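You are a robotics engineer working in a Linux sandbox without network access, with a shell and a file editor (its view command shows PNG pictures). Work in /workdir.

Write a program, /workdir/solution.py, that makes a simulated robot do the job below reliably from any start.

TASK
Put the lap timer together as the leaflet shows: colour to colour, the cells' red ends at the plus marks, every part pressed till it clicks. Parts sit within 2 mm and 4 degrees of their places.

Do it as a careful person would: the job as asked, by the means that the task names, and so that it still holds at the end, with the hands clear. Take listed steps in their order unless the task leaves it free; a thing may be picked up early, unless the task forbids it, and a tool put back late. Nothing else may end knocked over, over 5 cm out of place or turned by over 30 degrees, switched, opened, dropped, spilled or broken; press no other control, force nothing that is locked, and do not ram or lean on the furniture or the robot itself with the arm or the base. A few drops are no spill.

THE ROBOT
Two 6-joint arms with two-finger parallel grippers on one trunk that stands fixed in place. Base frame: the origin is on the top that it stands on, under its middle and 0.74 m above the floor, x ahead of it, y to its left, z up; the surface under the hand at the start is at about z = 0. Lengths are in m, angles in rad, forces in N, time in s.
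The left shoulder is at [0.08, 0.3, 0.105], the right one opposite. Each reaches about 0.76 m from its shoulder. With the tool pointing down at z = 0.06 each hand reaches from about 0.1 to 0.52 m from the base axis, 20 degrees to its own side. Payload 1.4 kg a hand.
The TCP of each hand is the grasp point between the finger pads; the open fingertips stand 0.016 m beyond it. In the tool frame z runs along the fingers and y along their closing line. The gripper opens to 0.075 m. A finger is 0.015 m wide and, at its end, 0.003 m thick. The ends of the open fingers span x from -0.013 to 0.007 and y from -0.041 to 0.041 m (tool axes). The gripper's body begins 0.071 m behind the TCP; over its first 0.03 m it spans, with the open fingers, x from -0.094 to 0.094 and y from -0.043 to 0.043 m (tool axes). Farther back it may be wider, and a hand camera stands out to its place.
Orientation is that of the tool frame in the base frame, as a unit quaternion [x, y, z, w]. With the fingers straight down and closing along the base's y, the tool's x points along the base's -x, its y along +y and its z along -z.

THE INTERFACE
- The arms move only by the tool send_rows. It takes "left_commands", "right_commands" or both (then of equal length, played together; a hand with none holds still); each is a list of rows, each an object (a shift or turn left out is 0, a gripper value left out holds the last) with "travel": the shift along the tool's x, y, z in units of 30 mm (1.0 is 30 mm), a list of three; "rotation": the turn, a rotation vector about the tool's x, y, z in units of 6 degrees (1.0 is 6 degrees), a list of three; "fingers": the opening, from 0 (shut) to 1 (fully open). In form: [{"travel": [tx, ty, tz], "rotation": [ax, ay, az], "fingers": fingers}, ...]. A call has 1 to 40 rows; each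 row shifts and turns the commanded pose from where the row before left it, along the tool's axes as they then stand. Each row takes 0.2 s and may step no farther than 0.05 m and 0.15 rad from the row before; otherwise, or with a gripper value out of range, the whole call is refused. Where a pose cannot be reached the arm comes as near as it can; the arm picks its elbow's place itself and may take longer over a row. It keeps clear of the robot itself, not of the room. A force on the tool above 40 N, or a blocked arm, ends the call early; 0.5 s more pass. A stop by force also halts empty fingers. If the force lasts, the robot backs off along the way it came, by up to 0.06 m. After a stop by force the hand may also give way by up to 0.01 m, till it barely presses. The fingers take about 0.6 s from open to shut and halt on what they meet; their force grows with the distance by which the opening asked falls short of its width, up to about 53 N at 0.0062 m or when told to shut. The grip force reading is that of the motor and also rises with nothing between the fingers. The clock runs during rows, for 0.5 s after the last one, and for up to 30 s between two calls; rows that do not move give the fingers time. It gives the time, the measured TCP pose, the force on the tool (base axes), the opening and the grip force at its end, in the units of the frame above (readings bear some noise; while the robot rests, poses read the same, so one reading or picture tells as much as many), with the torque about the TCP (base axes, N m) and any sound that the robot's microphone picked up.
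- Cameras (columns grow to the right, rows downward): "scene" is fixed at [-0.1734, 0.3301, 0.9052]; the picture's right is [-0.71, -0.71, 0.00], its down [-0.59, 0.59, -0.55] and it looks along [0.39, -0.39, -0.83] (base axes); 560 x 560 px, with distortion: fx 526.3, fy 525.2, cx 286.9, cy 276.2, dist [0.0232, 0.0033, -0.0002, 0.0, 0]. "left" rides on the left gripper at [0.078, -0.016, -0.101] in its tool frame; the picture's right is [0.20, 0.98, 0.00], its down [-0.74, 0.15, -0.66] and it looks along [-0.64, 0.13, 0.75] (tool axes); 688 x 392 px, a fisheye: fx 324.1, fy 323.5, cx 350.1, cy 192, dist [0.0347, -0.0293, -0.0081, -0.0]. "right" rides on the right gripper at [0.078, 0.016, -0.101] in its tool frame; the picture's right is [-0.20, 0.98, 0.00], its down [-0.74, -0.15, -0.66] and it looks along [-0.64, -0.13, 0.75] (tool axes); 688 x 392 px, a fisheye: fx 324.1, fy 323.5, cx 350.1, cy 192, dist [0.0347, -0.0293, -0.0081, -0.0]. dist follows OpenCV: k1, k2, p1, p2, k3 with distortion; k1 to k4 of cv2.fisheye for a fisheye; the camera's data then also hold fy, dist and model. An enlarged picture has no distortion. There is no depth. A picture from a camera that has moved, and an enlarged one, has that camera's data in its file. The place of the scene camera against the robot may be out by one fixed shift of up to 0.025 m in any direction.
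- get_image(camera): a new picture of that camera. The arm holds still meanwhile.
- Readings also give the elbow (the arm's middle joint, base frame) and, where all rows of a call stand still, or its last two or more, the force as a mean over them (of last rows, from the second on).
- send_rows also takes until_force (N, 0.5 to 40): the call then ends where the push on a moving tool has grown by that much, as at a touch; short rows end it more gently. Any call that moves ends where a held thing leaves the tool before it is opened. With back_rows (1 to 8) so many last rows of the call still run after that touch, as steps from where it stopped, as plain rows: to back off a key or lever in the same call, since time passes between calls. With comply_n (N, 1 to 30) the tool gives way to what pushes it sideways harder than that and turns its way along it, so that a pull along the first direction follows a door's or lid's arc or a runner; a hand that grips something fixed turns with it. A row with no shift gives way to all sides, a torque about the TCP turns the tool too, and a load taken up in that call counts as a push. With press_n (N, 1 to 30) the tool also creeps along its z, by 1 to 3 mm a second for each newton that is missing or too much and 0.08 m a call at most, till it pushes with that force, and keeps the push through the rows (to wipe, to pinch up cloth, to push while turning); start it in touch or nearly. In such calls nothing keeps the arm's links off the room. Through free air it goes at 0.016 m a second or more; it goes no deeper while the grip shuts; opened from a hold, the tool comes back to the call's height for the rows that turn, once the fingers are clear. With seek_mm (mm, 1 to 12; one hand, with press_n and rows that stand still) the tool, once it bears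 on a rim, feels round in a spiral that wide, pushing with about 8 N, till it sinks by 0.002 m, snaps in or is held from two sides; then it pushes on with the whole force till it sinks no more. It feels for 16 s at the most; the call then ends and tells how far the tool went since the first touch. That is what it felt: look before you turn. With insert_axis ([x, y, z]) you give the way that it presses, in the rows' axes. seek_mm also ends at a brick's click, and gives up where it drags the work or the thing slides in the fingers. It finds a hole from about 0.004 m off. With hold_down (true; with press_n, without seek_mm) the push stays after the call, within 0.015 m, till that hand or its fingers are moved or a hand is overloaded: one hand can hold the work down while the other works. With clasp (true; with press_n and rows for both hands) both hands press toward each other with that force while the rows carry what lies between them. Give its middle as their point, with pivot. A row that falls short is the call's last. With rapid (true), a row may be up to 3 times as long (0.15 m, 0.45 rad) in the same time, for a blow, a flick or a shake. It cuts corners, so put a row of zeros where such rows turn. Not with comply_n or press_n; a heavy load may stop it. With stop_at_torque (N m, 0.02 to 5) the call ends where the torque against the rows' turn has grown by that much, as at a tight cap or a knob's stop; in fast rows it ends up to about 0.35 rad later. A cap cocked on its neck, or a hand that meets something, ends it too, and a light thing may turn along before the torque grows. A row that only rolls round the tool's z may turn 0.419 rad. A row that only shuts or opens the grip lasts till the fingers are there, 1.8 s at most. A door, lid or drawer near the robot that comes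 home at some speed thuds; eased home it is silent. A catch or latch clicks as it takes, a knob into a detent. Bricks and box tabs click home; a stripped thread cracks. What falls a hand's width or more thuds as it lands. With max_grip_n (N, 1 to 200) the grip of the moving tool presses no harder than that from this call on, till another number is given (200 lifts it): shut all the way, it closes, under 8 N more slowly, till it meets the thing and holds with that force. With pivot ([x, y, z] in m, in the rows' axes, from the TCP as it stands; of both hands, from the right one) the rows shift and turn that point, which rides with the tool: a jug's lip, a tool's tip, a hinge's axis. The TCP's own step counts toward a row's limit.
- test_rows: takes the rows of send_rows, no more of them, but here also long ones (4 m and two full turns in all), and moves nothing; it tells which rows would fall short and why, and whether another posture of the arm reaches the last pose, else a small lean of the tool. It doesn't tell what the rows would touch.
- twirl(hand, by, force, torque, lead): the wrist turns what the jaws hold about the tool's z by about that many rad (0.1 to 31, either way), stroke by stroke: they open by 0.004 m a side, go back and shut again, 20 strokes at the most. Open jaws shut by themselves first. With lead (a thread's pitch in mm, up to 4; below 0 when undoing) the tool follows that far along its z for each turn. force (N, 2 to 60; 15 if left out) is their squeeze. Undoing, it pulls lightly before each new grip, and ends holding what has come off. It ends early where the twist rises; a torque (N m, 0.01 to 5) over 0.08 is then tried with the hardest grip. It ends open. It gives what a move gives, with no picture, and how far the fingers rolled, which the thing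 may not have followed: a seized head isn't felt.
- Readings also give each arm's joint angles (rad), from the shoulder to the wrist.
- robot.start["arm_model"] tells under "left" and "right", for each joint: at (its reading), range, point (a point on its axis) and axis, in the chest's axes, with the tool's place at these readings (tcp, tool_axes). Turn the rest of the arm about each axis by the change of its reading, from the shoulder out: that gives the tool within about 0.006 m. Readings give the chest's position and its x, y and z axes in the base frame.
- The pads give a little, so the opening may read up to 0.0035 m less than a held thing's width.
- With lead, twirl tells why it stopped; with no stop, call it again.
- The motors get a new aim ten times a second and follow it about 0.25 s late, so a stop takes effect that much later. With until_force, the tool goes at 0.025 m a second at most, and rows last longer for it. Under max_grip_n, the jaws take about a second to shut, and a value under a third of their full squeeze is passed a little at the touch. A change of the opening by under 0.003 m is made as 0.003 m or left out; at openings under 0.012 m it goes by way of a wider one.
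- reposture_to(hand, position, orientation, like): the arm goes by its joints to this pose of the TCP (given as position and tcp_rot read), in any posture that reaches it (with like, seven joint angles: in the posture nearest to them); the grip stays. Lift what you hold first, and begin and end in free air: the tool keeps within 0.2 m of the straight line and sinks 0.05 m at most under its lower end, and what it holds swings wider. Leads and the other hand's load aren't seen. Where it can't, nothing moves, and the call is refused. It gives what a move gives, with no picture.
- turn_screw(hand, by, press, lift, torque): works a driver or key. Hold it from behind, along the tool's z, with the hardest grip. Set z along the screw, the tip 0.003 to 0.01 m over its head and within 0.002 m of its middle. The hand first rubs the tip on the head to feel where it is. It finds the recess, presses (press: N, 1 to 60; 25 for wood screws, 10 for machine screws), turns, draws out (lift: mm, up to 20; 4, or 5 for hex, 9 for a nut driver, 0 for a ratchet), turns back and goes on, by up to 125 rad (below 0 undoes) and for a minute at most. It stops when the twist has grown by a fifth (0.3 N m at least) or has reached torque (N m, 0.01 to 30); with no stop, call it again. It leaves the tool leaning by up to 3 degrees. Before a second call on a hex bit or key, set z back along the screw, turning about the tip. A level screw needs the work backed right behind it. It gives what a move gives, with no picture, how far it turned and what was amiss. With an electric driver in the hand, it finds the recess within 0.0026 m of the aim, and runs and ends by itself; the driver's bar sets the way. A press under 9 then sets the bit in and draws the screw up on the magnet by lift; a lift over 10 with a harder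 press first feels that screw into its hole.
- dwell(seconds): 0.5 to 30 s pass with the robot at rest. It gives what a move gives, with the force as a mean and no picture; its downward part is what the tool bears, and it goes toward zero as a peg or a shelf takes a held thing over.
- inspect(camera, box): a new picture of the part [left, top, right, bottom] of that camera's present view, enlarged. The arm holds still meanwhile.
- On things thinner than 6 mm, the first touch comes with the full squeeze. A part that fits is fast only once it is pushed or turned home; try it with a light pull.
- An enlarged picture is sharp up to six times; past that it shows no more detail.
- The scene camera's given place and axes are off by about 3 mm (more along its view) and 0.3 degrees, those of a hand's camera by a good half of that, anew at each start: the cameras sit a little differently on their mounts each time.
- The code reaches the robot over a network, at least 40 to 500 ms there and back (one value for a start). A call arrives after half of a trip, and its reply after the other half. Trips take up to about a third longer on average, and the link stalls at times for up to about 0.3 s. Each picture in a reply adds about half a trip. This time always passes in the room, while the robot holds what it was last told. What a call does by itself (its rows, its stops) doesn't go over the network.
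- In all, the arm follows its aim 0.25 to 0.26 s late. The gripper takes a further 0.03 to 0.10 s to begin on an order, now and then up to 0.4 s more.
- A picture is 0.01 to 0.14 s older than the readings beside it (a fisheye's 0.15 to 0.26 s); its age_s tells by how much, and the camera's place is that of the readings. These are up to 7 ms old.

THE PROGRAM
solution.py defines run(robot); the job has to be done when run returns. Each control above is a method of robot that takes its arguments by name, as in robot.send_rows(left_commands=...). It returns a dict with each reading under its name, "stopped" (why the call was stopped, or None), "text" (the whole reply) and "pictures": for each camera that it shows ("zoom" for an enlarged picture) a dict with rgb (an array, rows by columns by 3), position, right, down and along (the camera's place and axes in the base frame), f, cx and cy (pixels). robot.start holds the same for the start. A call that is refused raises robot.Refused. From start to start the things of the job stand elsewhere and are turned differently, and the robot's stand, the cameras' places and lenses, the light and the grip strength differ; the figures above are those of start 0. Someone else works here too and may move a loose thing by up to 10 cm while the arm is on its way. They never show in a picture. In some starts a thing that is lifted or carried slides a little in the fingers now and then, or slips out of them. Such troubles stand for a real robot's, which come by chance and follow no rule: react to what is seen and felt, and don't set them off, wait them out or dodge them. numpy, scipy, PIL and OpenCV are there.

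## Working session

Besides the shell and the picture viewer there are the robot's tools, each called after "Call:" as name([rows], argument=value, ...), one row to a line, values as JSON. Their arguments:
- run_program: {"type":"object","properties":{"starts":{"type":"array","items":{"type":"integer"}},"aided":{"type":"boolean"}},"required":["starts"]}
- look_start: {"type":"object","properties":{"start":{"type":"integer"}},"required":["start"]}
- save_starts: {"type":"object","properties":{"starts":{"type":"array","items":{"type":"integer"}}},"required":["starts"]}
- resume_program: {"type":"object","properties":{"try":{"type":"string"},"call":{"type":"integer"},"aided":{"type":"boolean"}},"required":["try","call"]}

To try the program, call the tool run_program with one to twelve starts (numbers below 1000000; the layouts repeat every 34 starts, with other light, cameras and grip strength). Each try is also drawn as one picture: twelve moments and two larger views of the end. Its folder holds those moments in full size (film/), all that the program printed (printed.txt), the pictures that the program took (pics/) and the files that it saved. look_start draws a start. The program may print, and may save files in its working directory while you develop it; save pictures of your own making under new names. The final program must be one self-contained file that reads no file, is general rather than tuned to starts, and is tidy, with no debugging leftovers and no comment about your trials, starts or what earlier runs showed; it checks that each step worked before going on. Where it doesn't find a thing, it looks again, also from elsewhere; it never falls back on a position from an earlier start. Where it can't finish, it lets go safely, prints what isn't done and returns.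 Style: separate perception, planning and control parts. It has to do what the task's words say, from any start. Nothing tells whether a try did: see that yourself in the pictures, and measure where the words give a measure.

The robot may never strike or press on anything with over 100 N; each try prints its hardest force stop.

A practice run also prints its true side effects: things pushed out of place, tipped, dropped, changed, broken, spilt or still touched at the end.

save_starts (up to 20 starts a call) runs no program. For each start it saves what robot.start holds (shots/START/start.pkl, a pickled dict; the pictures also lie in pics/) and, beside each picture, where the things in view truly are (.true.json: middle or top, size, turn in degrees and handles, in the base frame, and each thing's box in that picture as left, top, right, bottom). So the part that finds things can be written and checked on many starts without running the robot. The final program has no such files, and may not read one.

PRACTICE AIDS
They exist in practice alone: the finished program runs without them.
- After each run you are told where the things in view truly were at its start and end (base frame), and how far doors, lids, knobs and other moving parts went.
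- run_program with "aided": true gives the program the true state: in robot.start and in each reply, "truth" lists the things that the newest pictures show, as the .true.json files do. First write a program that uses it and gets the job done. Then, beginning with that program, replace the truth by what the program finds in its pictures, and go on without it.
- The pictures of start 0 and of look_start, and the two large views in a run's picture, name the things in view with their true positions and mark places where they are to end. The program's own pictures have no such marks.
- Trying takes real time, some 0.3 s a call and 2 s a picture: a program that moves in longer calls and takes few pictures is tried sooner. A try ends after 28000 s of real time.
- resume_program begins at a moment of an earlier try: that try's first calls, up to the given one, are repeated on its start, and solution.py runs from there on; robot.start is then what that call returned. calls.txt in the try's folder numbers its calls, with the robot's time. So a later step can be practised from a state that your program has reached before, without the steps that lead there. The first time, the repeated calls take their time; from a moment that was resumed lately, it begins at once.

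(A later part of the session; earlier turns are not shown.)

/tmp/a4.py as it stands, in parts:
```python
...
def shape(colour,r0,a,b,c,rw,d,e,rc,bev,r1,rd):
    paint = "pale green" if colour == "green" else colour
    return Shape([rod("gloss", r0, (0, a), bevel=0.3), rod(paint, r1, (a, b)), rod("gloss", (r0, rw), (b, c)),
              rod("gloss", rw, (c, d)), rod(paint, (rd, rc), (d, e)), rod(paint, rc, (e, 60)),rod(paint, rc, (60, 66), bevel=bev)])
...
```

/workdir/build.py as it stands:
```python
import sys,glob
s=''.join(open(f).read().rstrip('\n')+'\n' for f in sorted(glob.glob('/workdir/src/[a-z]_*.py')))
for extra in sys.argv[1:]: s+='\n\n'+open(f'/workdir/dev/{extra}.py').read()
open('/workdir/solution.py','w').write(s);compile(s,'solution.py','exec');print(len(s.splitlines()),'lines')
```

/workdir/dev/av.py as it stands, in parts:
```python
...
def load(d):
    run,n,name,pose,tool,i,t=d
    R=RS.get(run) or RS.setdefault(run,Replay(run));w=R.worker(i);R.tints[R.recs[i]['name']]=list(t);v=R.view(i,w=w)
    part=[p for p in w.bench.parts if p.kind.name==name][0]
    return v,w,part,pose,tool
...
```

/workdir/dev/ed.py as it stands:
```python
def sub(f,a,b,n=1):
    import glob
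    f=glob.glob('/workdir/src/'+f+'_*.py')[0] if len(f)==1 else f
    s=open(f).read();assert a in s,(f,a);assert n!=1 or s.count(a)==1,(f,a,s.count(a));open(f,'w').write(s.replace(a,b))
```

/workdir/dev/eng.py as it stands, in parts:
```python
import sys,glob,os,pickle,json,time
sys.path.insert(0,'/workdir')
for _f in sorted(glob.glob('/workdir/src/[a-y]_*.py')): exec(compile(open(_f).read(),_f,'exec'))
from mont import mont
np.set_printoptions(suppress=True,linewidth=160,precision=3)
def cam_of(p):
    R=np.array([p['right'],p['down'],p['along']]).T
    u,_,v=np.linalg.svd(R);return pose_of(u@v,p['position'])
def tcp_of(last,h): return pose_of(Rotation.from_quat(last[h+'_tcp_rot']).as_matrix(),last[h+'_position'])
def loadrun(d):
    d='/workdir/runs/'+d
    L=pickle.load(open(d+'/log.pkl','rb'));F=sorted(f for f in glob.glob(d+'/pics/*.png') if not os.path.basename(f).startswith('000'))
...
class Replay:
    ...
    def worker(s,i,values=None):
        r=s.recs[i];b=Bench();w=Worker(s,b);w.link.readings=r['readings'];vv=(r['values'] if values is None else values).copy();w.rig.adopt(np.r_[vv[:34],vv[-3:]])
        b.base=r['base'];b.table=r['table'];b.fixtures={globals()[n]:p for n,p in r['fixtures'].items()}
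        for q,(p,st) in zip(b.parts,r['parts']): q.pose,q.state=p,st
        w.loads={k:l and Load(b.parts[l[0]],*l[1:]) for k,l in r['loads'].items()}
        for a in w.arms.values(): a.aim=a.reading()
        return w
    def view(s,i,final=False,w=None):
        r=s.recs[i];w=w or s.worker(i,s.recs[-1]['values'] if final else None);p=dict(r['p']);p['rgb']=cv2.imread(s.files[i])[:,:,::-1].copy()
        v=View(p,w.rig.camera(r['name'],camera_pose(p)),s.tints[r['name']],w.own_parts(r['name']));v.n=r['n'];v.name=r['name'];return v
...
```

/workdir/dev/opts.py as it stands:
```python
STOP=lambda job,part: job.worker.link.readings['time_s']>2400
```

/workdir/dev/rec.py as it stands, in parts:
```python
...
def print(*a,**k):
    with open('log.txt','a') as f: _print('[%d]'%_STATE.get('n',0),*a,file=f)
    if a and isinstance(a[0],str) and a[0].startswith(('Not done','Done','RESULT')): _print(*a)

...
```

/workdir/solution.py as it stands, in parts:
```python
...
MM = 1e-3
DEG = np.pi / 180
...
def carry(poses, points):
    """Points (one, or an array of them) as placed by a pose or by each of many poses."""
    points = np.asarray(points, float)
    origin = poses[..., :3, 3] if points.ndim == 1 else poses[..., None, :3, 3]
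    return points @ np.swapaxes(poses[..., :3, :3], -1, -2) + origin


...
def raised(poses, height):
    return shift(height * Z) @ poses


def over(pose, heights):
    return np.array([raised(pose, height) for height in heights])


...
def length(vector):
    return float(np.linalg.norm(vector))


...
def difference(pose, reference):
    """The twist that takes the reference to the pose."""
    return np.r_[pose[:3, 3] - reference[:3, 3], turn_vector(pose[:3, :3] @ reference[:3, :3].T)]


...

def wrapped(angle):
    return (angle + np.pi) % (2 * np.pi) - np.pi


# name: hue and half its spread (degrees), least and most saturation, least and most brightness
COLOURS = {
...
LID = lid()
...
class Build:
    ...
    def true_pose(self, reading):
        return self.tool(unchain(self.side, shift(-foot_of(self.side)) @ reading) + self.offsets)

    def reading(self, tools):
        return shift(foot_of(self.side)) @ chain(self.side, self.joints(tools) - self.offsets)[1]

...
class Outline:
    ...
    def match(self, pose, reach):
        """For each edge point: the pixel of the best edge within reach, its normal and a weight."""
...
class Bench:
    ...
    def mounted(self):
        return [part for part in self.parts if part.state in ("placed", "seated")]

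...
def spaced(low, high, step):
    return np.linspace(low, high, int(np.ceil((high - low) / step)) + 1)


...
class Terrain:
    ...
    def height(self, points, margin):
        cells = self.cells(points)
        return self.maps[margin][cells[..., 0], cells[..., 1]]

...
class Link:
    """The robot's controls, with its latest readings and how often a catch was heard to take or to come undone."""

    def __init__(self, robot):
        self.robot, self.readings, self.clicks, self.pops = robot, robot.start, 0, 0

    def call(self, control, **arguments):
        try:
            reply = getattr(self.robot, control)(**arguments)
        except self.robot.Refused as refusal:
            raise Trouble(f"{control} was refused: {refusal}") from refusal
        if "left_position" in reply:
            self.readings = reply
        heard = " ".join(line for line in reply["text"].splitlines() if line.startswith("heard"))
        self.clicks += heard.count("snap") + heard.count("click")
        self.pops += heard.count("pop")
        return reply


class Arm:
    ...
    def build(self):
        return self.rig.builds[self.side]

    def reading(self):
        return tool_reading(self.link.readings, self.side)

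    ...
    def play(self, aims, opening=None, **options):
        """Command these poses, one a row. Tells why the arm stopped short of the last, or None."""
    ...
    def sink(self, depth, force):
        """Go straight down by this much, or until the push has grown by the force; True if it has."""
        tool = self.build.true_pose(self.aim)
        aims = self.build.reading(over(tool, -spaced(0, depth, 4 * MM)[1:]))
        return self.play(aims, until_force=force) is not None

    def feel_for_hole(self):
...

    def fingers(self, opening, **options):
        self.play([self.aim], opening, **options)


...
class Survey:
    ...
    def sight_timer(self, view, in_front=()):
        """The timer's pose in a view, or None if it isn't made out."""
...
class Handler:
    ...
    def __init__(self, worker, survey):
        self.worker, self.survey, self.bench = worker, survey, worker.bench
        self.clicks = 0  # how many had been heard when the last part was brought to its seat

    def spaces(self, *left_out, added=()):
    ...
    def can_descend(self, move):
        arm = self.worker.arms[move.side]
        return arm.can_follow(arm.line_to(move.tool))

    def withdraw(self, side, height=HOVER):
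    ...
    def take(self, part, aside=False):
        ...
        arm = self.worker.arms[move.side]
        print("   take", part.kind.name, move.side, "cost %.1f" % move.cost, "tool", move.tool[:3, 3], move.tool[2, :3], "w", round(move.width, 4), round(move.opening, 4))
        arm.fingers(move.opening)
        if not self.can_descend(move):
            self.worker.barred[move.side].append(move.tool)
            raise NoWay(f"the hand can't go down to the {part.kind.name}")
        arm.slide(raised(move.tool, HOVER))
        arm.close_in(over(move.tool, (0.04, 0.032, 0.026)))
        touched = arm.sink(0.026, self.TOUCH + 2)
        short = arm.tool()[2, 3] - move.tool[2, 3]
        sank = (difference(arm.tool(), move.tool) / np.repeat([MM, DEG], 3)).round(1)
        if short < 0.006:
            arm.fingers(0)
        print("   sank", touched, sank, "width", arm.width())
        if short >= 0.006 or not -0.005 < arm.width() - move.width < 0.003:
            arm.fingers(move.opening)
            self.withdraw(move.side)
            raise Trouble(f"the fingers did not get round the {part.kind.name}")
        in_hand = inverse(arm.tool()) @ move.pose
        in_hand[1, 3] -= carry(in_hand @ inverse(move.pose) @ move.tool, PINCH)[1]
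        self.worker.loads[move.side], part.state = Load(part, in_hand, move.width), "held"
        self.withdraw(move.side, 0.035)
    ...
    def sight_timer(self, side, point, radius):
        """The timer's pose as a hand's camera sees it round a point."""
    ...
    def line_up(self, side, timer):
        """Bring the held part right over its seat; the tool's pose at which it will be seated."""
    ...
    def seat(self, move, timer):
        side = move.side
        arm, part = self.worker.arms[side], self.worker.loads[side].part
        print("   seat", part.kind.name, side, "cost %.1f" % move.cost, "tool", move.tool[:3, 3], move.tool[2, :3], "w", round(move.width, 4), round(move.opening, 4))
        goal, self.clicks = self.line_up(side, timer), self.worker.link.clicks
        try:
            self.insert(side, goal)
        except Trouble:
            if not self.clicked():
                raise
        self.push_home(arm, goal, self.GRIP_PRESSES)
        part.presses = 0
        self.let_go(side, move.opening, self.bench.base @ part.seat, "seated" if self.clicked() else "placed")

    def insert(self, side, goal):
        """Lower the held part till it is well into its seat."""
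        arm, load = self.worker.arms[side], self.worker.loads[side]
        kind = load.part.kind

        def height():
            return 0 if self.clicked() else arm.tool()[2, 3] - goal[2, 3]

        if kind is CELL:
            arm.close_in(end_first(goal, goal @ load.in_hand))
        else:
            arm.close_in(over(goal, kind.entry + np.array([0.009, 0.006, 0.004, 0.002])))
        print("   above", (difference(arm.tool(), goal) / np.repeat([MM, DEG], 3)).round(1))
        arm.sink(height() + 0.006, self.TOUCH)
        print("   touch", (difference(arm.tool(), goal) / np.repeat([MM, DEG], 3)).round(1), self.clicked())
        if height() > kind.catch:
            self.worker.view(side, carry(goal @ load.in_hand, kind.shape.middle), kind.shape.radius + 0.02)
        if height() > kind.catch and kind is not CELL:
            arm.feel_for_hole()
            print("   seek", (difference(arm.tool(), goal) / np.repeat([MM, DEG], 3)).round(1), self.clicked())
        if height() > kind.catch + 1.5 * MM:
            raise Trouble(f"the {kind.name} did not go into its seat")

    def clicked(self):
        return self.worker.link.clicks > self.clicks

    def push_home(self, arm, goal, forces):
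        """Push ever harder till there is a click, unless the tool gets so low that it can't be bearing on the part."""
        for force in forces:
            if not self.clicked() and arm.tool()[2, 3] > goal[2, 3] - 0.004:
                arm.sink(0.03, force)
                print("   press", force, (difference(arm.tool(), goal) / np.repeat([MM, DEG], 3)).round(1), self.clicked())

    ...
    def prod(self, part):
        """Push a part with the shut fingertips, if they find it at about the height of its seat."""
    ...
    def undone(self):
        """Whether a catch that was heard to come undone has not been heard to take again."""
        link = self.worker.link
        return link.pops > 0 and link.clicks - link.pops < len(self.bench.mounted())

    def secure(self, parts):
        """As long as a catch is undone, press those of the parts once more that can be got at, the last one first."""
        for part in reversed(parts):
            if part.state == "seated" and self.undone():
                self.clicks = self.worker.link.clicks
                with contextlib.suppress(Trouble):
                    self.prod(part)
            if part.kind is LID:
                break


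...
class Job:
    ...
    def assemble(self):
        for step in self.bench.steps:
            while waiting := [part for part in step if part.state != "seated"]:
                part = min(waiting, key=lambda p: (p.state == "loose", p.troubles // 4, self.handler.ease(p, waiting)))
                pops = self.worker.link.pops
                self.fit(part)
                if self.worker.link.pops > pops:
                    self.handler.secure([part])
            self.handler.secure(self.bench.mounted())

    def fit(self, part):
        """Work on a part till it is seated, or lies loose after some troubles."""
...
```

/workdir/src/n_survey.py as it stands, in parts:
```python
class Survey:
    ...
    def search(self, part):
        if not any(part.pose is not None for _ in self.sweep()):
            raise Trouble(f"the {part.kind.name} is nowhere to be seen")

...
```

```bash
cd /workdir && cat src/h_space.py src/i_routes.py
```

```text
# ======================================================================================
# Planning: free space, paths through it, and places to look from
# ======================================================================================

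def spaced(low, high, step):
    return np.linspace(low, high, int(np.ceil((high - low) / step)) + 1)


def alike(tools, tool):
    """Whether poses of the tool are nearly the same as this one."""
    change = tools - tool
    return (np.linalg.norm(change[..., :3, 3], axis=-1) < 0.015) & (np.linalg.norm(change[..., :3, :3], axis=(-2, -1)) < 0.3)


def effort_between(start, end):
    return np.abs((end - start) * [2, 2, 1.5, 1, 1, 0.7]).max(-1)


def posture_line(corners):
    return np.vstack([np.linspace(a, b, int(effort_between(a, b) / 0.05) + 2) for a, b in zip(corners, corners[1:])])


@functools.cache
def finger_probes(width, opening):
    """Points of the tool on the fingers' ends, and in the room that they sweep in shutting to a width."""
    sections = (16, -3, 3), (9, -9, 4.6), (2, -16, 6.2), (-8, -25, 8.5), (-20, -35, 13)
    return np.array([(x * MM, side * y, z * MM) for z, back, thick in sections for x in spaced(back, 7.5, 7)
                     for y in (width / 2, opening / 2 + thick * MM) for side in (-1, 1)])


@functools.cache
def body_probes(side, opening):
    """Points of the tool on the fingers' roots, the gripper's body and its camera."""
    half = opening / MM / 2
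    reach = max(43, half + 26)
    points = [(x, k * y, -37) for x in spaced(-50, 9, 15) for y in (half, half + 18) for k in (-1, 1)]
    points += itertools.product(spaced(-96, 10, 16), spaced(-reach, reach, 16), [-55])
    points += itertools.product((-96, 10), spaced(-reach, reach, 30), (-72, -90))
    points += itertools.product((-95, -70), (-20, 0, 20), [-110])
    points += [(-44 + 30 * np.cos(a), 30 * np.sin(a), z) for a in evenly(8) for z in (-110, -140, -170, -200)]
    points += itertools.product(spaced(10, 70, 15), (-12, 12), [-107])
    points += itertools.product((73, 89, 105), 16 * MIRROR[side] + np.array([-16, 0, 16]), (-96, -128))
    return np.array(points) * MM


def hand_probes(side, opening, load=None):
    return np.vstack([body_probes(side, opening), finger_probes(opening, opening)] + ([] if load is None else [load]))


@functools.cache
def hand_balls(side, opening):
    """Balls (middle and radius) that fill the hand."""
    half = opening / MM / 2
    pairs = (0, half - 5, 5, 12), (-15, half - 2, -25, 29), (-78, max(half, 20) + 2, -72, 31), (-5, half + 2, -72, 26)
    return MM * np.array([(x, k * y, z, radius) for x, y, z, radius in pairs for k in (-1, 1)]
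                         + [(89, 16 * MIRROR[side], -112, 19), (45, 0, -112, 12), (-44, 0, -110, 42)])


@functools.cache
def shape_probes(shape):
    """Points all over the box that holds a shape."""
    low, high = shape.points.min(0), shape.points.max(0)
    return np.array(list(itertools.product(*(spaced(a, b, 0.02) for a, b in zip(low, high)))))


class Terrain:
    """The height of all that stands on the table, as maps in which it is widened by several margins (mm).

    Walls rise from the table's far and right edges."""

    CELL, CORNER, CELLS, MARGINS = 2 * MM, np.array([-0.5, -1.1]), np.array([750, 1100]), (0, 4, 8, 20, 50)

    def __init__(self, things, table):
        self.table, heights = table, np.full(self.CELLS, 2, np.float32)
        (_, right), (far, _) = self.cells(table)
        heights[:far, right:] = 0
        for shape, pose in things:
            for solid in shape.solids:
                self.stamp(heights, solid, pose)
        self.maps = {0: heights}
        for step in range(1, self.MARGINS[-1] // 2 + 1):
            heights = cv2.dilate(heights, cv2.getStructuringElement(step % 2, (3, 3)))
            if 2 * step in self.MARGINS:
                self.maps[2 * step] = heights

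    def cells(self, points):
        return np.clip(((points[..., :2] - self.CORNER) / self.CELL + 0.5).astype(np.int32), 0, self.CELLS - 1)

    def stamp(self, heights, solid, pose):
        points = carry(pose, solid.points)
        (i0, j0), (i1, j1) = self.cells(points.min(0) - self.CELL), self.cells(points.max(0) + self.CELL)
        spots = np.stack(np.mgrid[i0:i1 + 1, j0:j1 + 1], -1) * self.CELL + self.CORNER - pose[:2, 3]
        normals = solid.planes[:, :3] @ pose[:3, :3].T
        rise = np.where(np.abs(normals[:, 2]) < 1e-4, 1e-4, normals[:, 2])
        levels = (MM * np.hypot(*normals[:, :2].T) - solid.planes[:, 3] - spots @ normals[:, :2].T) / rise + pose[2, 3]
        top, bottom = levels[..., rise > 0].min(-1), levels[..., rise < 0].max(-1)
        window = heights[i0:i1 + 1, j0:j1 + 1]
        np.maximum(window, np.where(top > bottom, np.minimum(top, points[:, 2].max()), 0), out=window)

    def height(self, points, margin):
        cells = self.cells(points)
        return self.maps[margin][cells[..., 0], cells[..., 1]]

    def gap(self, points, margin):
        """For each set of points, the least height of one of them over what lies within the margin of it."""
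        return (points[..., 2] - self.height(points, margin)).min(-1)

    def wall_gap(self, points):
        return np.minimum(self.table[1, 0] - points[..., 0], points[..., 1] - self.table[0, 1]).min(-1)

    def fall_risk(self, points):
        """For each set of points, how bad it would be if a thing there fell: from high, onto others, or off the table."""
        middle = points.mean(-2)
        inside = np.minimum(middle[..., :2] - self.table[0], self.table[1] - middle[..., :2]).min(-1)
        return points[..., 2].min(-1) / 0.04 + 2 * (self.height(middle, 20) > 0.01) + np.maximum(0.16 - inside, 0) / 0.02


class Space:
    """The room that one arm has, among the things on the table and the robot's other parts."""

    def __init__(self, build, terrain, bars, barred):
        """The bars stand for the robot's other parts; `barred` are tool poses that have proved out of reach."""
        self.build, self.terrain, self.side, self.barred = build, terrain, build.side, barred
        self.bars = [np.array(column) for column in zip(*bars)]

    def arm_gap(self, joints, tools, opening, load=None):
        """How far the links are from the things, and the links, the hand and its load from the robot itself."""
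        shoulder, elbow, forearm_end, wrist, motor = np.moveaxis(self.build.knuckles(joints), -2, 0)
        links = np.stack([*np.linspace(elbow, forearm_end, 4), wrist, motor], 1)
        girths = np.array([0.045, 0.04, 0.04, 0.05, 0.045, 0.038])
        balls = hand_balls(self.side, opening)
        if load is not None:
            balls = np.vstack([balls, [(*point, 0.012) for point in load[::1 + len(load) // 50]]])
        hand, radii = carry(tools, balls[:, :3]), balls[:, 3]
        starts, ends, thickness = self.bars
        others = gaps_to_segment(np.hstack([links, hand])[:, :, None], starts, ends) - thickness
        column = gaps_to_segment(hand, foot_of(self.side), shoulder[:, None]) - 0.046
        upper_arm = gaps_to_segment(hand, shoulder[:, None], elbow[:, None]) - 0.042
        forearm = gaps_to_segment(hand, elbow[:, None], forearm_end[:, None]) - 0.035
        return np.minimum.reduce([self.terrain.gap(links, 50) - 0.045, self.terrain.wall_gap(links) - 0.06,
                                  (others.min(2) - np.r_[girths, radii]).min(1),
                                  (np.minimum.reduce([column, upper_arm, forearm]) - radii).min(1)])

    def stance_costs(self, tools, opening):
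        """What it costs to hold each of these tool poses, the fingers' ends aside; infinite where it can't be."""
        joints = self.build.joints(tools)
        slack, costs = self.build.slack(joints), np.full(len(tools), np.inf)
        for tool in self.barred:
            slack[alike(tools, tool)] = 0
        chosen = np.flatnonzero(slack > 0.04)
        body = carry(tools[chosen], body_probes(self.side, opening))
        fits = self.terrain.gap(body, 8) > 4 * MM
        chosen, body = chosen[fits], body[fits]
        gap = self.arm_gap(joints[chosen], tools[chosen], opening)
        cramped = (np.clip(1 - self.terrain.gap(body, 20) / 0.015, 0, 1) + np.clip(1 - gap / 0.02, 0, 1)
                   + np.clip(1 - slack[chosen] / 0.2, 0, 1))
        costs[chosen] = np.where(gap > 0, 0.4 * cramped, np.inf)
        return costs

    def is_clear(self, tools, opening, load=None):
        return self.terrain.gap(carry(tools, hand_probes(self.side, opening, load)), 8) > 8 * MM

    def clear_above(self, tool, height, opening, load=None):
        """The lowest pose, at least this high over a tool pose, in which the hand and its load are well clear."""
        tools = over(tool, height + np.arange(0, 0.09, 0.01))
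        clear = self.is_clear(tools, opening, load) & np.isfinite(self.stance_costs(tools, opening))
        return tools[clear.argmax()] if clear.any() else None

    def paths(self, start, goal, opening, load=None):
        """Free ways between two postures as lists of postures, the best first. The load is a set of tool points."""
        lift, probes = np.eye(6)[1], hand_probes(self.side, opening, load)
        simple = [(start - a * lift, goal - b * lift) for a, b in itertools.product((0, 0.12, 0.3, 0.6), repeat=2)]
        random = np.random.default_rng(0).normal(size=(120, 2, 6)) * 0.3 + [0, -0.4, 0, 0, 0, 0]
        families = [(posture_line([start, *detour, goal]) for detour in detours)
                    for detours in (simple, [start, goal] + random, (start + goal) / 2 + 1.5 * random)]
        if load is not None:
            families[0] = itertools.chain(families[0], self.low_ways(start, goal, probes))
        for family in families:
            found = [(self.passage_cost(joints, probes, opening, load), joints) for joints in family]
            yield from (joints for cost, joints in sorted(found, key=lambda entry: entry[0])[:3] if np.isfinite(cost))

    def low_ways(self, start, goal, probes):
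        """Ways that bend to one side or the other and rise only over what lies in their path."""
        first, last = self.build.tool(np.array([start, goal]))
        span = (last - first)[:3, 3]
        for bend in (0, -0.05, 0.05, -0.1, 0.1, -0.17, 0.17):
            count = 3 + int(max((length(span) + 2 * abs(bend)) / 0.012, effort_between(start, goal) / 0.05))
            shares = np.linspace(0, 1, count)[:, None]
            tools = self.build.tool(start + shares * (goal - start))
            tools[:, :3, 3] = first[:3, 3] + shares * span + bend * np.sin(np.pi * shares) * unit(np.cross(Z, span))
            needs = np.clip(0.016 - self.terrain.gap(carry(tools, probes), 20), 0, 0.2)
            tools[:, 2, 3] += (needs - 0.005 * count * np.abs(shares - shares.T)).max(1)
            yield np.vstack([start, self.build.joints(tools), goal])

    def passage_cost(self, joints, probes, opening, load):
        """A price on a way's length and risks; no posture may be worse off than the ends are, nor touch anything."""
        if self.build.slack(joints).min() < min(self.build.slack(joints[[0, -1]]).min(), 0.02):
            return np.inf
        tools = self.build.tool(joints)
        points = carry(tools, probes)
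        for gap, least in ((self.terrain.gap(points, 8), 5 * MM), (self.arm_gap(joints, tools, opening, load), 0)):
            if gap.min() < min(gap[0] - MM, gap[-1] - MM, least):
                return np.inf
        steps, wide = effort_between(joints[:-1], joints[1:]), self.terrain.gap(points, 20)
        if load is None:
            price, wide = steps.sum(), np.minimum(wide, points[..., 2].min(1) - 0.04) - 0.01
        else:
            price = steps @ (1 + self.terrain.fall_risk(carry(tools[1:], load)))
        return price + 0.4 * np.sum(np.clip(0.6 - wide / 0.025, 0, 1) ** 2 + np.clip(1 - gap / 0.015, 0, 1) ** 2)

    def viewpoints(self, mount, target, distance, screens):
        """Postures that show a point from about this distance, with the lines of sight and the costs."""
        tilts = [0 * X] + [tilt * DEG * turn(a * Z) @ X for tilt in (14, 28, 42, 56) for a in evenly(12)]
        rolls = spin(np.pi * X) @ spins(2, evenly(18))
        frames = np.concatenate([spin(tilt) @ rolls for tilt in tilts])
        stretches = np.repeat((0.8, 1, 1.3, 1.8), len(frames))
        frames = np.tile(frames, (4, 1, 1))
        sights = frames[:, :3, 2].copy()
        frames[:, :3, 3] = target - sights * (distance * stretches)[:, None]
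        tools = frames @ spins(0, -18 * DEG) @ inverse(mount)
        costs = self.stance_costs(tools, FULL_OPENING) + 3 * np.abs(np.log(stretches)) + 5 * (1 + sights[:, 2])
        chosen = np.flatnonzero(np.isfinite(costs))
        hand = carry(tools[chosen], hand_probes(self.side, FULL_OPENING))
        chosen = chosen[(self.terrain.gap(hand, 20) > 0.01) & (hand[..., 2].min(1) > 0.06)]
        for shape, pose in screens:
            depth, _ = shape.cast(carry(inverse(pose), target + 0.01 * Z), -sights[chosen] @ pose[:3, :3])
            chosen = chosen[depth > distance * stretches[chosen]]
        return self.build.joints(tools[chosen]), sights[chosen], costs[chosen]


# ======================================================================================
# Planning: which arm and grip take a part to its seat, and where it is set down on the way
# ======================================================================================

HOVER = 0.05


def turnings(kind, pose):
    """The poses, all alike to look at, in which a part's grips are worth trying."""
    if not kind.round:
        return pose[None]
    return pose @ spins(2, evenly(24) if abs(pose[2, 2]) > 0.9 else [heading(pose[2, :2])])


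def hold_costs(space, tools, widths):
    """What it costs to take or leave a thing with these tool poses, and how wide the fingers may open there."""
    costs, openings = np.full(len(tools), np.inf), widths + 0.005
    chosen = np.flatnonzero((tools[:, 2, 2] < -0.3) & (np.abs(tools[:, 2, 1]) < 0.35))
    chosen = chosen[space.build.slack(space.build.joints(raised(tools[chosen], HOVER))) > 0.04]
    for width in np.unique(widths[chosen]):
        for batch in np.array_split(chosen[widths[chosen] == width], 1 + len(chosen) // 3000):
            price = np.full(len(batch), np.inf)
            for play, margin, toll in ((0.005, 0, 2.0), (0.008, 0, 1.4), (0.005, 4, 0.7), (0.014, 4, 0)):
                clear = space.terrain.gap(carry(tools[batch], finger_probes(width, width + play)), margin) > -0.5 * MM
                price[clear], openings[batch[clear]] = toll, width + play
            batch, price = batch[np.isfinite(price)], price[np.isfinite(price)]
            costs[batch] = price + space.stance_costs(tools[batch], width + 0.01) + 2 * (1 + tools[batch, 2, 2])
            batch = batch[np.isfinite(costs[batch])]
            above = raised(tools[batch], HOVER)
            costs[batch[space.arm_gap(space.build.joints(above), above, width + 0.01) < 0]] = np.inf
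    return costs, openings


def free_spots(terrain, bench, radius, near, count=14):
    """Open places of the table within reach, well apart, the first of them close to a point."""
    spots = Bench.SPOTS
    free = bench.on_table(spots, 0.08) & (terrain.height(spots, 8) < MM)
    room = np.minimum(0.01 * cv2.distanceTransform(free.astype(np.uint8), cv2.DIST_L2, 5), radius + 0.05)
    reach = np.array([np.linalg.norm(spots - foot_of(side), axis=-1) for side in MIRROR])
    merit = np.where((room > min(radius, 0.06) + 0.015) & ((reach > 0.15) & (reach < 0.55)).any(0),
                     room + 0.01 * (reach < 0.48).all(0) - 0.15 * np.linalg.norm(spots - near, axis=-1), -np.inf)
    chosen = []
    while len(chosen) < count and np.isfinite(merit.max()):
        chosen.append(spots.reshape(-1, 3)[merit.argmax()])
        merit[np.linalg.norm(spots - chosen[-1], axis=-1) < 0.04 + 0.005 * len(chosen)] = -np.inf
    return np.reshape(chosen, (-1, 3))


class Move:
    """An arm, the pose of its tool, the pose of the part there, and the fingers' width and opening."""

    def __init__(self, side, tool, pose, width, opening, cost):
        self.side, self.tool, self.pose, self.width, self.opening, self.cost = side, tool, pose, width, opening, cost

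    def resembles(self, other):
        return self.side == other.side and alike(self.tool, other.tool)


def end_first(tool, cell):
    """Poses of the tool that dip one end of a cell into its holder and draw it up to the wall there,
    so that the other end clears its own wall. Both poses given are those at the seat."""
    along = cell[:3, 2] * (1 if cell[:3, 2] @ tool[:3, 2] >= 0 else -1)
    steps = (-3, 23, 6), (-3, 19, 6), (-3, 16, 6), (-3, 14, 6), (1.5, 14, 6), (2, 13, 6), (2, 9, 6), (0.5, 6, 0)
    return [shift((ahead * along + height * Z) * MM) @ spin_about(cell[:3, 3], tilt * DEG * np.cross(Z, along)) @ tool
            for ahead, height, tilt in steps]


class Route:
    """The costs of all ways to bring one part to its seat, for each arm and grip that may hold it.

    Without a seat, the goal is just to put the part out of the way. The more trouble the part has given,
    the more chance has a say in the choice, so that what failed isn't simply tried again."""

    REGRIP = 2.5

    def __init__(self, spaces, bench, part, seat):
        self.spaces, self.bench, self.kind, self.seat = spaces, bench, part.kind, seat
        self.origin, self.attempts = part.pose[:3, 3], part.troubles + max(part.takings - 3, 0)
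        self.whim = min(0.5 * self.attempts, 2.5)
        self.poses = np.array([grip.pose for grip in self.kind.grips])
        self.widths = np.array([grip.width for grip in self.kind.grips])
        self.seating = np.array([grip.seats for grip in self.kind.grips])
        self.to_go = np.full((len(spaces), len(self.poses)), np.inf)
        if seat is not None:
            self.to_go[:, self.seating] = self.seat_costs(self.poses[self.seating], self.widths[self.seating])[0].min(1)
        self.places = self.stop_costs = self.stop_openings = self.detours = self.worth = None
        self.depth = 0

    def chance(self, shape):
        return self.whim * np.random.default_rng(self.attempts).random(shape)

    def costs(self, poses, grips, widths):
        """Costs and openings for each arm, pose of the part and grip, and the tool's poses."""
        tools = poses[:, None] @ grips
        found = [hold_costs(space, tools.reshape(-1, 4, 4), np.tile(widths, len(poses))) for space in self.spaces]
        return (*np.reshape(np.swapaxes(found, 0, 1), (2, len(found), len(poses), len(grips))), tools)

    def seat_costs(self, grips, widths):
        """As costs, at the seat; there the camera should look down on the work, and the joints have play to spare."""
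        costs, openings, tools = self.costs(turnings(self.kind, self.seat), grips, widths)
        slack = [space.build.slack(space.build.joints(tools.reshape(-1, 4, 4))) for space in self.spaces]
        costs += 4 * np.clip(1 - np.reshape(slack, costs.shape) / (0.25 if self.kind is CELL else 0.12), 0, 1)
        return costs + 6 * np.clip(-tools[..., 2, 0] - 0.2, 0, 1), openings, tools

    def survey_places(self):
        kind, terrain = self.kind, self.spaces[0].terrain
        spots = free_spots(terrain, self.bench, kind.shape.radius, self.origin)
        if self.seat is None:
            spots = spots[np.linalg.norm(spots - self.origin, axis=1) > 0.1]
        places = np.reshape([flat_pose(x, y, angle) @ rest for x, y, _ in spots for angle in evenly(12)
                             for rest in kind.rests[:kind.placings]], (-1, 4, 4))
        self.places = places[terrain.height(carry(places, shape_probes(kind.shape)), 20).max(1, initial=0) < MM]
        self.stop_costs, self.stop_openings, _ = self.costs(self.places, self.poses, self.widths)
        spots = self.places[:, :3, 3]
        self.detours = (4 * np.linalg.norm(spots - self.origin, axis=1) + 0.5 * terrain.fall_risk(spots[:, None])
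                        + 2 * np.linalg.norm(spots - self.bench.base[:3, 3], axis=1) - 0.8
                        + self.chance(len(spots)))

    def departures(self, grip):
        """By how many degrees a grip differs from each known one; infinite where that holds the part elsewhere."""
        change = inverse(self.poses) @ grip
        near = np.linalg.norm(carry(change, PINCH) - PINCH, axis=1) < 0.009
        return np.where(near, Rotation.from_matrix(change[:, :3, :3]).magnitude() / DEG, np.inf)

    def tipping(self, grip, leniency=1.0):
        """The toll for letting a part go that is held with this grip, with the tool posed as for each known grip."""
        angles = self.departures(grip)
        return np.where(angles < leniency * self.kind.topple + 0.1, (angles / 22) ** 2, np.inf)

    def deepen(self):
        """Allow for setting the part down once more."""
        if self.places is None:
            self.survey_places()
        onward = 0 if self.seat is None else (self.stop_costs + self.to_go[:, None]).min((0, 2))
        self.worth = self.REGRIP + self.detours + onward
        leaving = (self.stop_costs + self.worth[:, None]).min(1, initial=np.inf)
        tolls = np.array([self.tipping(grip) for grip in self.poses])
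        self.to_go = np.minimum(self.to_go, (leaving[:, None] + tolls).min(2))
        self.depth += 1

    def choices(self, pose):
        """How many ways there are to take the part from a pose."""
        return np.isfinite(self.costs(turnings(self.kind, pose), self.poses, self.widths)[0]).sum()

    def takings(self, pose, begun=None):
        """Ways to take the part from a pose, the best first; those like a move already begun are preferred."""
        poses = turnings(self.kind, pose)
        costs, openings, tools = self.costs(poses, self.poses, self.widths)
        while np.isfinite(costs).any() and self.depth < 3 and (
                (costs + self.to_go[:, None]).min() > self.REGRIP * (self.depth + 1) + 1):
            self.deepen()
        costs += self.to_go[:, None] + self.chance(costs.shape)
        if begun:
            changes = np.linalg.norm(tools - begun.tool, axis=(2, 3))
            costs += [1.5 * (np.minimum(changes, 1) if space.side == begun.side else 1 + 0 * changes)
                      for space in self.spaces]
        return [Move(self.spaces[a].side, tools[p, g], poses[p], self.widths[g], openings[a, p, g], costs[a, p, g])
                for a, p, g in cheapest(costs)] or self.askew_takings(pose, begun)

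    def askew_takings(self, pose, begun):
        """Ways to take the part with the hand turned off a proper grip, so that the fingers turn it as they shut."""
        poses = turnings(self.kind, pose)
        proper = (poses[:, None] @ self.poses).reshape(-1, 4, 4)
        chosen = np.flatnonzero((proper[:, 2, 2] < -0.6) & (np.abs(proper[:, 2, 1]) < 0.2))
        moves = []
        for angle in np.array([-16, 16, -32, 32, -48, 48][:6 if self.kind.round else 4]) * DEG:
            turns = np.reshape([spin_about(carry(proper[i], PINCH), angle * Z) for i in chosen], (-1, 4, 4))
            widths = self.widths[chosen % len(self.poses)]
            spans = (widths / np.cos(angle) + 0.02 * abs(np.tan(angle))).round(3)
            for space in self.spaces:
                costs, openings = hold_costs(space, turns @ proper[chosen], spans)
                costs = np.where(openings <= FULL_OPENING, costs + 2 * abs(angle) + self.chance(len(costs)), np.inf)
                moves += [Move(space.side, turns[i] @ proper[chosen[i]], turns[i] @ poses[chosen[i] // len(self.poses)],
                               widths[i], openings[i], costs[i]) for i, in cheapest(costs)]
        return sorted(moves, key=lambda move: move.cost - 1.5 * bool(begun and move.resembles(begun)))

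    def seatings(self, side, grip, width):
        """Ways to seat the part while it is held like this, the best first."""
        if self.seat is None or self.departures(grip)[self.seating].min() > max(self.kind.topple, 6):
            return []
        costs, openings, tools = self.seat_costs(grip[None], np.array([width]))
        arm = list(MIRROR).index(side)
        return [Move(side, tools[p, 0], tools[p, 0] @ inverse(grip), width, openings[arm, p, 0], costs[arm, p, 0])
                for p, _ in cheapest(costs[arm])]

    def leavings(self, side, grip, width):
        """Ways to set the part down on the table while it is held like this, the best first."""
        if self.depth == 0:
            self.deepen()
        arm, grips = list(MIRROR).index(side), np.concatenate([self.poses, [grip]])
        own_tools = raised(self.places @ grip, 3 * MM)
        own_costs, own_openings = hold_costs(self.spaces[arm], own_tools, np.full(len(own_tools), width))
        costs = np.column_stack([self.stop_costs[arm] + self.tipping(grip, 1.3), own_costs])
        openings = np.column_stack([self.stop_openings[arm], own_openings])
        while self.depth < 3 and not np.isfinite(costs + self.worth[:, None]).any():
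            self.deepen()
        costs, moves = costs + np.minimum(self.worth, 50)[:, None], []
        for p, g in cheapest(costs):
            tool = self.places[p] @ grips[g]
            tool = raised(tool, -carry(tool @ inverse(grip), self.kind.shape.points)[:, 2].min())
            moves.append(Move(side, tool, self.places[p], width, openings[p, g], costs[p, g]))
        return moves


def cheapest(costs, count=40):
    """The indices of the least finite costs."""
    order = np.argsort(costs, axis=None)[:count]
    return [np.unravel_index(i, costs.shape) for i in order if np.isfinite(costs.flat[i])]
```

```bash
cd /workdir && cp -r src dev/src_024 && cat dev/x_common.py dev/xj.py | head -120 && cat dev/ed.py
```

```text
exec(open('/workdir/dev/rec.py').read())
np.set_printoptions(suppress=True,linewidth=160,precision=3)
def tpose(t): return flat_pose(*t['centre'][:2],t['yaw']*DEG)
def tfind(name):
    return [t for t in _STATE['last'].get('truth') or [] if t['name']==name]
_adv=Job.advance
def _advance(self,part):
    checkpoint(self,self.worker.link.robot);_STATE['tag']=part.kind.name+' '+part.state
    print('==',part.kind.name,part.state,'t %.0f cpu %.0f'%(self.worker.link.readings['time_s'],_time.process_time()))
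    if STOP(self,part): raise KeyboardInterrupt
    return _adv(self,part)
Job.advance=_advance
_take_in=Survey.take_in
def _ti(self,view,*k):
    a=set(self.bench.missing());r=_take_in(self,view,*k);b=set(self.bench.missing())
    if a!=b: print('   found',[(p.kind.name,(carry(p.pose,p.kind.shape.middle)*1e3).round().tolist()) for p in a-b],'lost',[p.kind.name for p in b-a])
    return r
Survey.take_in=_ti
STOP=lambda job,part: False
RESUME=None;PATCH=lambda job:None
if _os.path.exists('/workdir/dev/opts.py'): exec(open('/workdir/dev/opts.py').read())
def run(robot):
    import traceback
    try:
        if RESUME: job=restore(RESUME,robot);PATCH(job)
        else:
            save_start(robot);job=Job(robot);job.survey.begin()
        try: job.assemble()
        except Trouble as t: print('RESULT gave up',t)
        job.leave()
    except KeyboardInterrupt: pass
    except Exception: print('RESULT crash',traceback.format_exc()[-1500:])
    print('RESULT',[p.kind.name for p in job.bench.parts if p.state!='seated'],'troubles',sum(p.troubles for p in job.bench.parts),'cpu %.0f'%_time.process_time())
def sub(f,a,b,n=1):
    import glob
    f=glob.glob('/workdir/src/'+f+'_*.py')[0] if len(f)==1 else f
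    s=open(f).read();assert a in s,(f,a);assert n!=1 or s.count(a)==1,(f,a,s.count(a));open(f,'w').write(s.replace(a,b))
```

```bash
cd /workdir && python - <<'E'
import glob,re,numpy as np
rows=[]
for f in sorted(glob.glob('runs/0[12]*/log.txt')):
    prev=None;prod=False
    for l in open(f):
        m=re.search(r'(prod touch|touch|seek|press \d+) \[([^\]]*)\] (True|False)',l)
        if m:
            v=np.array(m.group(2).split(),float)
            if m.group(1)=='prod touch': prod=True
            if m.group(1)=='touch': prod=False
            if m.group(1).startswith('press') and prev is not None:
                rows.append((f[5:17],l.split()[0],prod,m.group(1),np.hypot(*prev[:2]).round(1),np.hypot(*v[:2]).round(1),m.group(3)))
            prev=v
print(len(rows))
for r in rows:
    if r[4]>3.5 or (r[2] and r[5]>3.5): print(*r)
E
```

```text
274
019_start7/l [521] False press 10 4.2 2.4 False
020_start32/ [783] False press 24 6.0 15.0 False
020_start32/ [784] False press 33 15.0 16.5 False
020_start32/ [869] False press 10 5.2 3.5 True
022_start1/l [218] False press 10 3.9 2.1 False
024_start17/ [652] True press 18 2.5 7.7 False
024_start17/ [653] True press 28 7.7 9.2 False
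```

```bash
cd /workdir && python - <<'E'
exec(open('/workdir/dev/ed.py').read())
sub('k','''    """The robot's controls, with its latest readings and how often a catch was heard to take or to come undone."""

    def __init__(self, robot):
        self.robot, self.readings, self.clicks, self.pops = robot, robot.start, 0, 0
''','''    """The robot's controls and its latest readings."""

    def __init__(self, robot):
        self.robot, self.readings = robot, robot.start
        self.catches = []  # what has been heard: 1 where a catch took, -1 where one came undone
''')
sub('k','''        self.clicks += heard.count("snap") + heard.count("click")
        self.pops += heard.count("pop")
''','''        self.catches += [1] * (heard.count("snap") + heard.count("click")) + [-1] * heard.count("pop")
''')
sub('k','''        """Go straight down by this much, or until the push has grown by the force; True if it has."""
        tool = self.build.true_pose(self.aim)
        aims = self.build.reading(over(tool, -spaced(0, depth, 4 * MM)[1:]))
        return self.play(aims, until_force=force) is not None
''','''        """Go straight down by this much, or until the push has grown by the force."""
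        tools = over(self.build.true_pose(self.aim), -spaced(0, max(depth, MM), 4 * MM)[1:])
        self.play(self.build.reading(tools), until_force=force)
''')
sub('k','''    def fingers(self, opening, **options):
        self.play([self.aim], opening, **options)
''','''    def fingers(self, opening):
        self.play([self.aim], opening)
''')
sub('p','''        self.clicks = 0  # how many had been heard when the last part was brought to its seat
''','''        self.catches = worker.link.catches
        self.mark = 0  # how many of these sounds came before the work at the present seat
''')
sub('p','''        touched = arm.sink(0.026, self.TOUCH + 2)
        short = arm.tool()[2, 3] - move.tool[2, 3]
        sank = (difference(arm.tool(), move.tool) / np.repeat([MM, DEG], 3)).round(1)
''','''        arm.sink(0.026, self.TOUCH + 2)
        short = arm.tool()[2, 3] - move.tool[2, 3]
        sank = (difference(arm.tool(), move.tool) / np.repeat([MM, DEG], 3)).round(1)  #D
''')
sub('p','print("   sank", touched, sank,','print("   sank", sank,')
sub('p','goal, self.clicks = self.line_up(side, timer), self.worker.link.clicks','goal, self.mark = self.line_up(side, timer), len(self.catches)')
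sub('p','''        if height() > kind.catch:
            self.worker.view(side, carry(goal @ load.in_hand, kind.shape.middle), kind.shape.radius + 0.02)
''','''        if height() > kind.catch:  #D
            self.worker.view(side, carry(goal @ load.in_hand, kind.shape.middle), kind.shape.radius + 0.02)  #D
''')
sub('p','''        return self.worker.link.clicks > self.clicks
''','''        return 1 in self.catches[self.mark:]
''')
sub('p','''        """Push ever harder till there is a click, unless the tool gets so low that it can't be bearing on the part."""
        for force in forces:
            if not self.clicked() and arm.tool()[2, 3] > goal[2, 3] - 0.004:
''','''        """Push ever harder till the catch holds, unless the tool gets too low or too far aside to bear on the part."""
        for force in forces:
            off = (arm.tool() - goal)[:3, 3]
            if sum(self.catches[self.mark:]) <= 0 and off[2] > -0.004 and length(off[:2]) < 0.007:
''')
sub('p','''        arm = self.worker.arms[move.side]
        goal = raised(self.sight_timer(move.side, point, 0.08)''','''        arm = self.worker.arms[move.side]
        self.worker.barred[move.side].append(move.tool)  # a second push is to come from another side
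        goal = raised(self.sight_timer(move.side, point, 0.08)''')
sub('p','''        link = self.worker.link
        return link.pops > 0 and link.clicks - link.pops < len(self.bench.mounted())

    def secure(self, parts):
        """As long as a catch is undone, press those of the parts once more that can be got at, the last one first."""
        for part in reversed(parts):
            if part.state == "seated" and self.undone():
                self.clicks = self.worker.link.clicks
                with contextlib.suppress(Trouble):
                    self.prod(part)
            if part.kind is LID:
                break
''','''        return -1 in self.catches and sum(self.catches) < len(self.bench.mounted())

    def secure(self, parts):
        """As long as a catch is undone, press the parts again that can be got at, the last one first."""
        covered = next((number for number, part in enumerate(parts) if part.kind is LID), 0)
        for part in 2 * parts[covered:][::-1]:
            if part.state == "seated" and self.undone():
                self.mark = len(self.catches)
                with contextlib.suppress(Trouble):
                    self.prod(part)
''')
sub('z','''                pops = self.worker.link.pops
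                self.fit(part)
                if self.worker.link.pops > pops:
''','''                mark = len(self.worker.link.catches)
                self.fit(part)
                if -1 in self.worker.link.catches[mark:]:
''')
sub('a','''def wrapped(angle):
    return (angle + np.pi) % (2 * np.pi) - np.pi


''','')
import re,glob
for f in glob.glob('src/*.py'):
    L=open(f).read().split('\n')
    L=[l+'  #D' if re.match(r'\s*print\("(   |Trouble)',l) and not l.endswith('#D') else l for l in L]
    open(f,'w').write('\n'.join(L))
open('build.py','w').write('''import sys,glob
s=''.join(open(f).read().rstrip('\\n')+'\\n' for f in sorted(glob.glob('/workdir/src/[a-z]_*.py')))
if not sys.argv[1:]: s=''.join(l for l in s.splitlines(True) if not l.endswith('#D\\n'))
for extra in sys.argv[1:]: s+='\\n\\n'+open(f'/workdir/dev/{extra}.py').read()
open('/workdir/solution.py','w').write(s);compile(s,'solution.py','exec');print(len(s.splitlines()),'lines')
''')
E
grep -n "wrapped\|\.clicks\|\.pops" src/* dev/x_common.py dev/xj.py dev/rec.py dev/eng.py; python build.py; python - <<'E'
import ast,re
s=open('/workdir/solution.py').read()
t=ast.parse(s)
names=[n.name for n in ast.walk(t) if isinstance(n,(ast.FunctionDef,ast.ClassDef))]
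for n in t.body:
    if isinstance(n,ast.Assign):
        names+= [x.id for tg in n.targets for x in ast.walk(tg) if isinstance(x,ast.Name)]
attrs={n.attr for n in ast.walk(t) if isinstance(n,ast.Attribute) and isinstance(n.ctx,ast.Store)}
for n in sorted(set(names)):
    if len(re.findall(r'\b'+n+r'\b',s))<2: print('unused',n)
loads={n.attr for n in ast.walk(t) if isinstance(n,ast.Attribute) and isinstance(n.ctx,ast.Load)}
print('attrs never read',attrs-loads)
print([ (i+1,len(l)) for i,l in enumerate(s.splitlines()) if len(l)>120])
E
python -m pyflakes solution.py 2>&1 | head
```

```text
2561 lines
unused run
attrs never read set()
[(912, 123), (980, 124), (994, 121), (1007, 122), (1039, 121), (1204, 122), (1262, 125), (1362, 122), (1365, 121), (1928, 125), (2141, 125), (2194, 128), (2383, 127), (2462, 127)]
python3.13: No module named pyflakes
```

```bash
cd /workdir && grep -nE '^.{121,}$' src/*.py | grep -v '#D$'
```

```text
src/e_finding.py:28:    patches = {colour: np.reshape([pixel for pixel, area in blobs(view, colour, hidden) if 40 < area < 1600][:12], (-1, 2))
src/e_finding.py:96:    SPOTS = np.stack(np.meshgrid(np.arange(-0.1, 0.7, CELL), np.arange(-0.8, 0.8, CELL), 0.005, indexing="ij"), -1)[:, :, 0]
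src/e_finding.py:110:        self.sums += seen * view.sample(np.minimum(cv2.dilate(np.abs(fine - coarse), np.ones((3, 3))) / 0.06, 1), pixels)
src/e_finding.py:123:            edges = np.exp(-(np.minimum(off_rim, np.linalg.norm(local[:, :, None] - pegs, axis=-1).min(-1)) / 0.002) ** 2)
src/e_finding.py:156:            moved = view.on_level(pixel + cell * (np.array(spot) + inner - outer), height) - view.on_level(pixel, height)
src/g_bench.py:32:        """The shape by which the timer is known, the lid once that is on and else the base, and its pose in the timer."""
src/h_space.py:14:    return (np.linalg.norm(change[..., :3, 3], axis=-1) < 0.015) & (np.linalg.norm(change[..., :3, :3], axis=(-2, -1)) < 0.3)
src/h_space.py:114:        """For each set of points, how bad it would be if a thing there fell: from high, onto others, or off the table."""
src/h_space.py:117:        return points[..., 2].min(-1) / 0.04 + 2 * (self.height(middle, 20) > 0.01) + np.maximum(0.16 - inside, 0) / 0.02
src/m_worker.py:94:        """For each pose of the tool, the share of these points that its camera would see past the fingers and their load."""
src/n_survey.py:156:        riders = [(part.kind.shape, inverse(offset) @ part.seat) for part in bench.mounted() if part.kind.shape is not shape]
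src/p_handling.py:46:            if any(self.hover(move, height, opening) for opening in ((FULL_OPENING, move.opening) if taking else [move.width])):
src/p_handling.py:240:            seat = (self.sight_timer(side, (self.bench.base @ part.seat)[:3, 3], 0.08) if timer is None else timer) @ part.seat
src/p_handling.py:327:        move = self.approach([Move(list(MIRROR)[a], tools[t], part.pose, 0, 0, costs[a, t]) for a, t in cheapest(costs)], 0.03)
```

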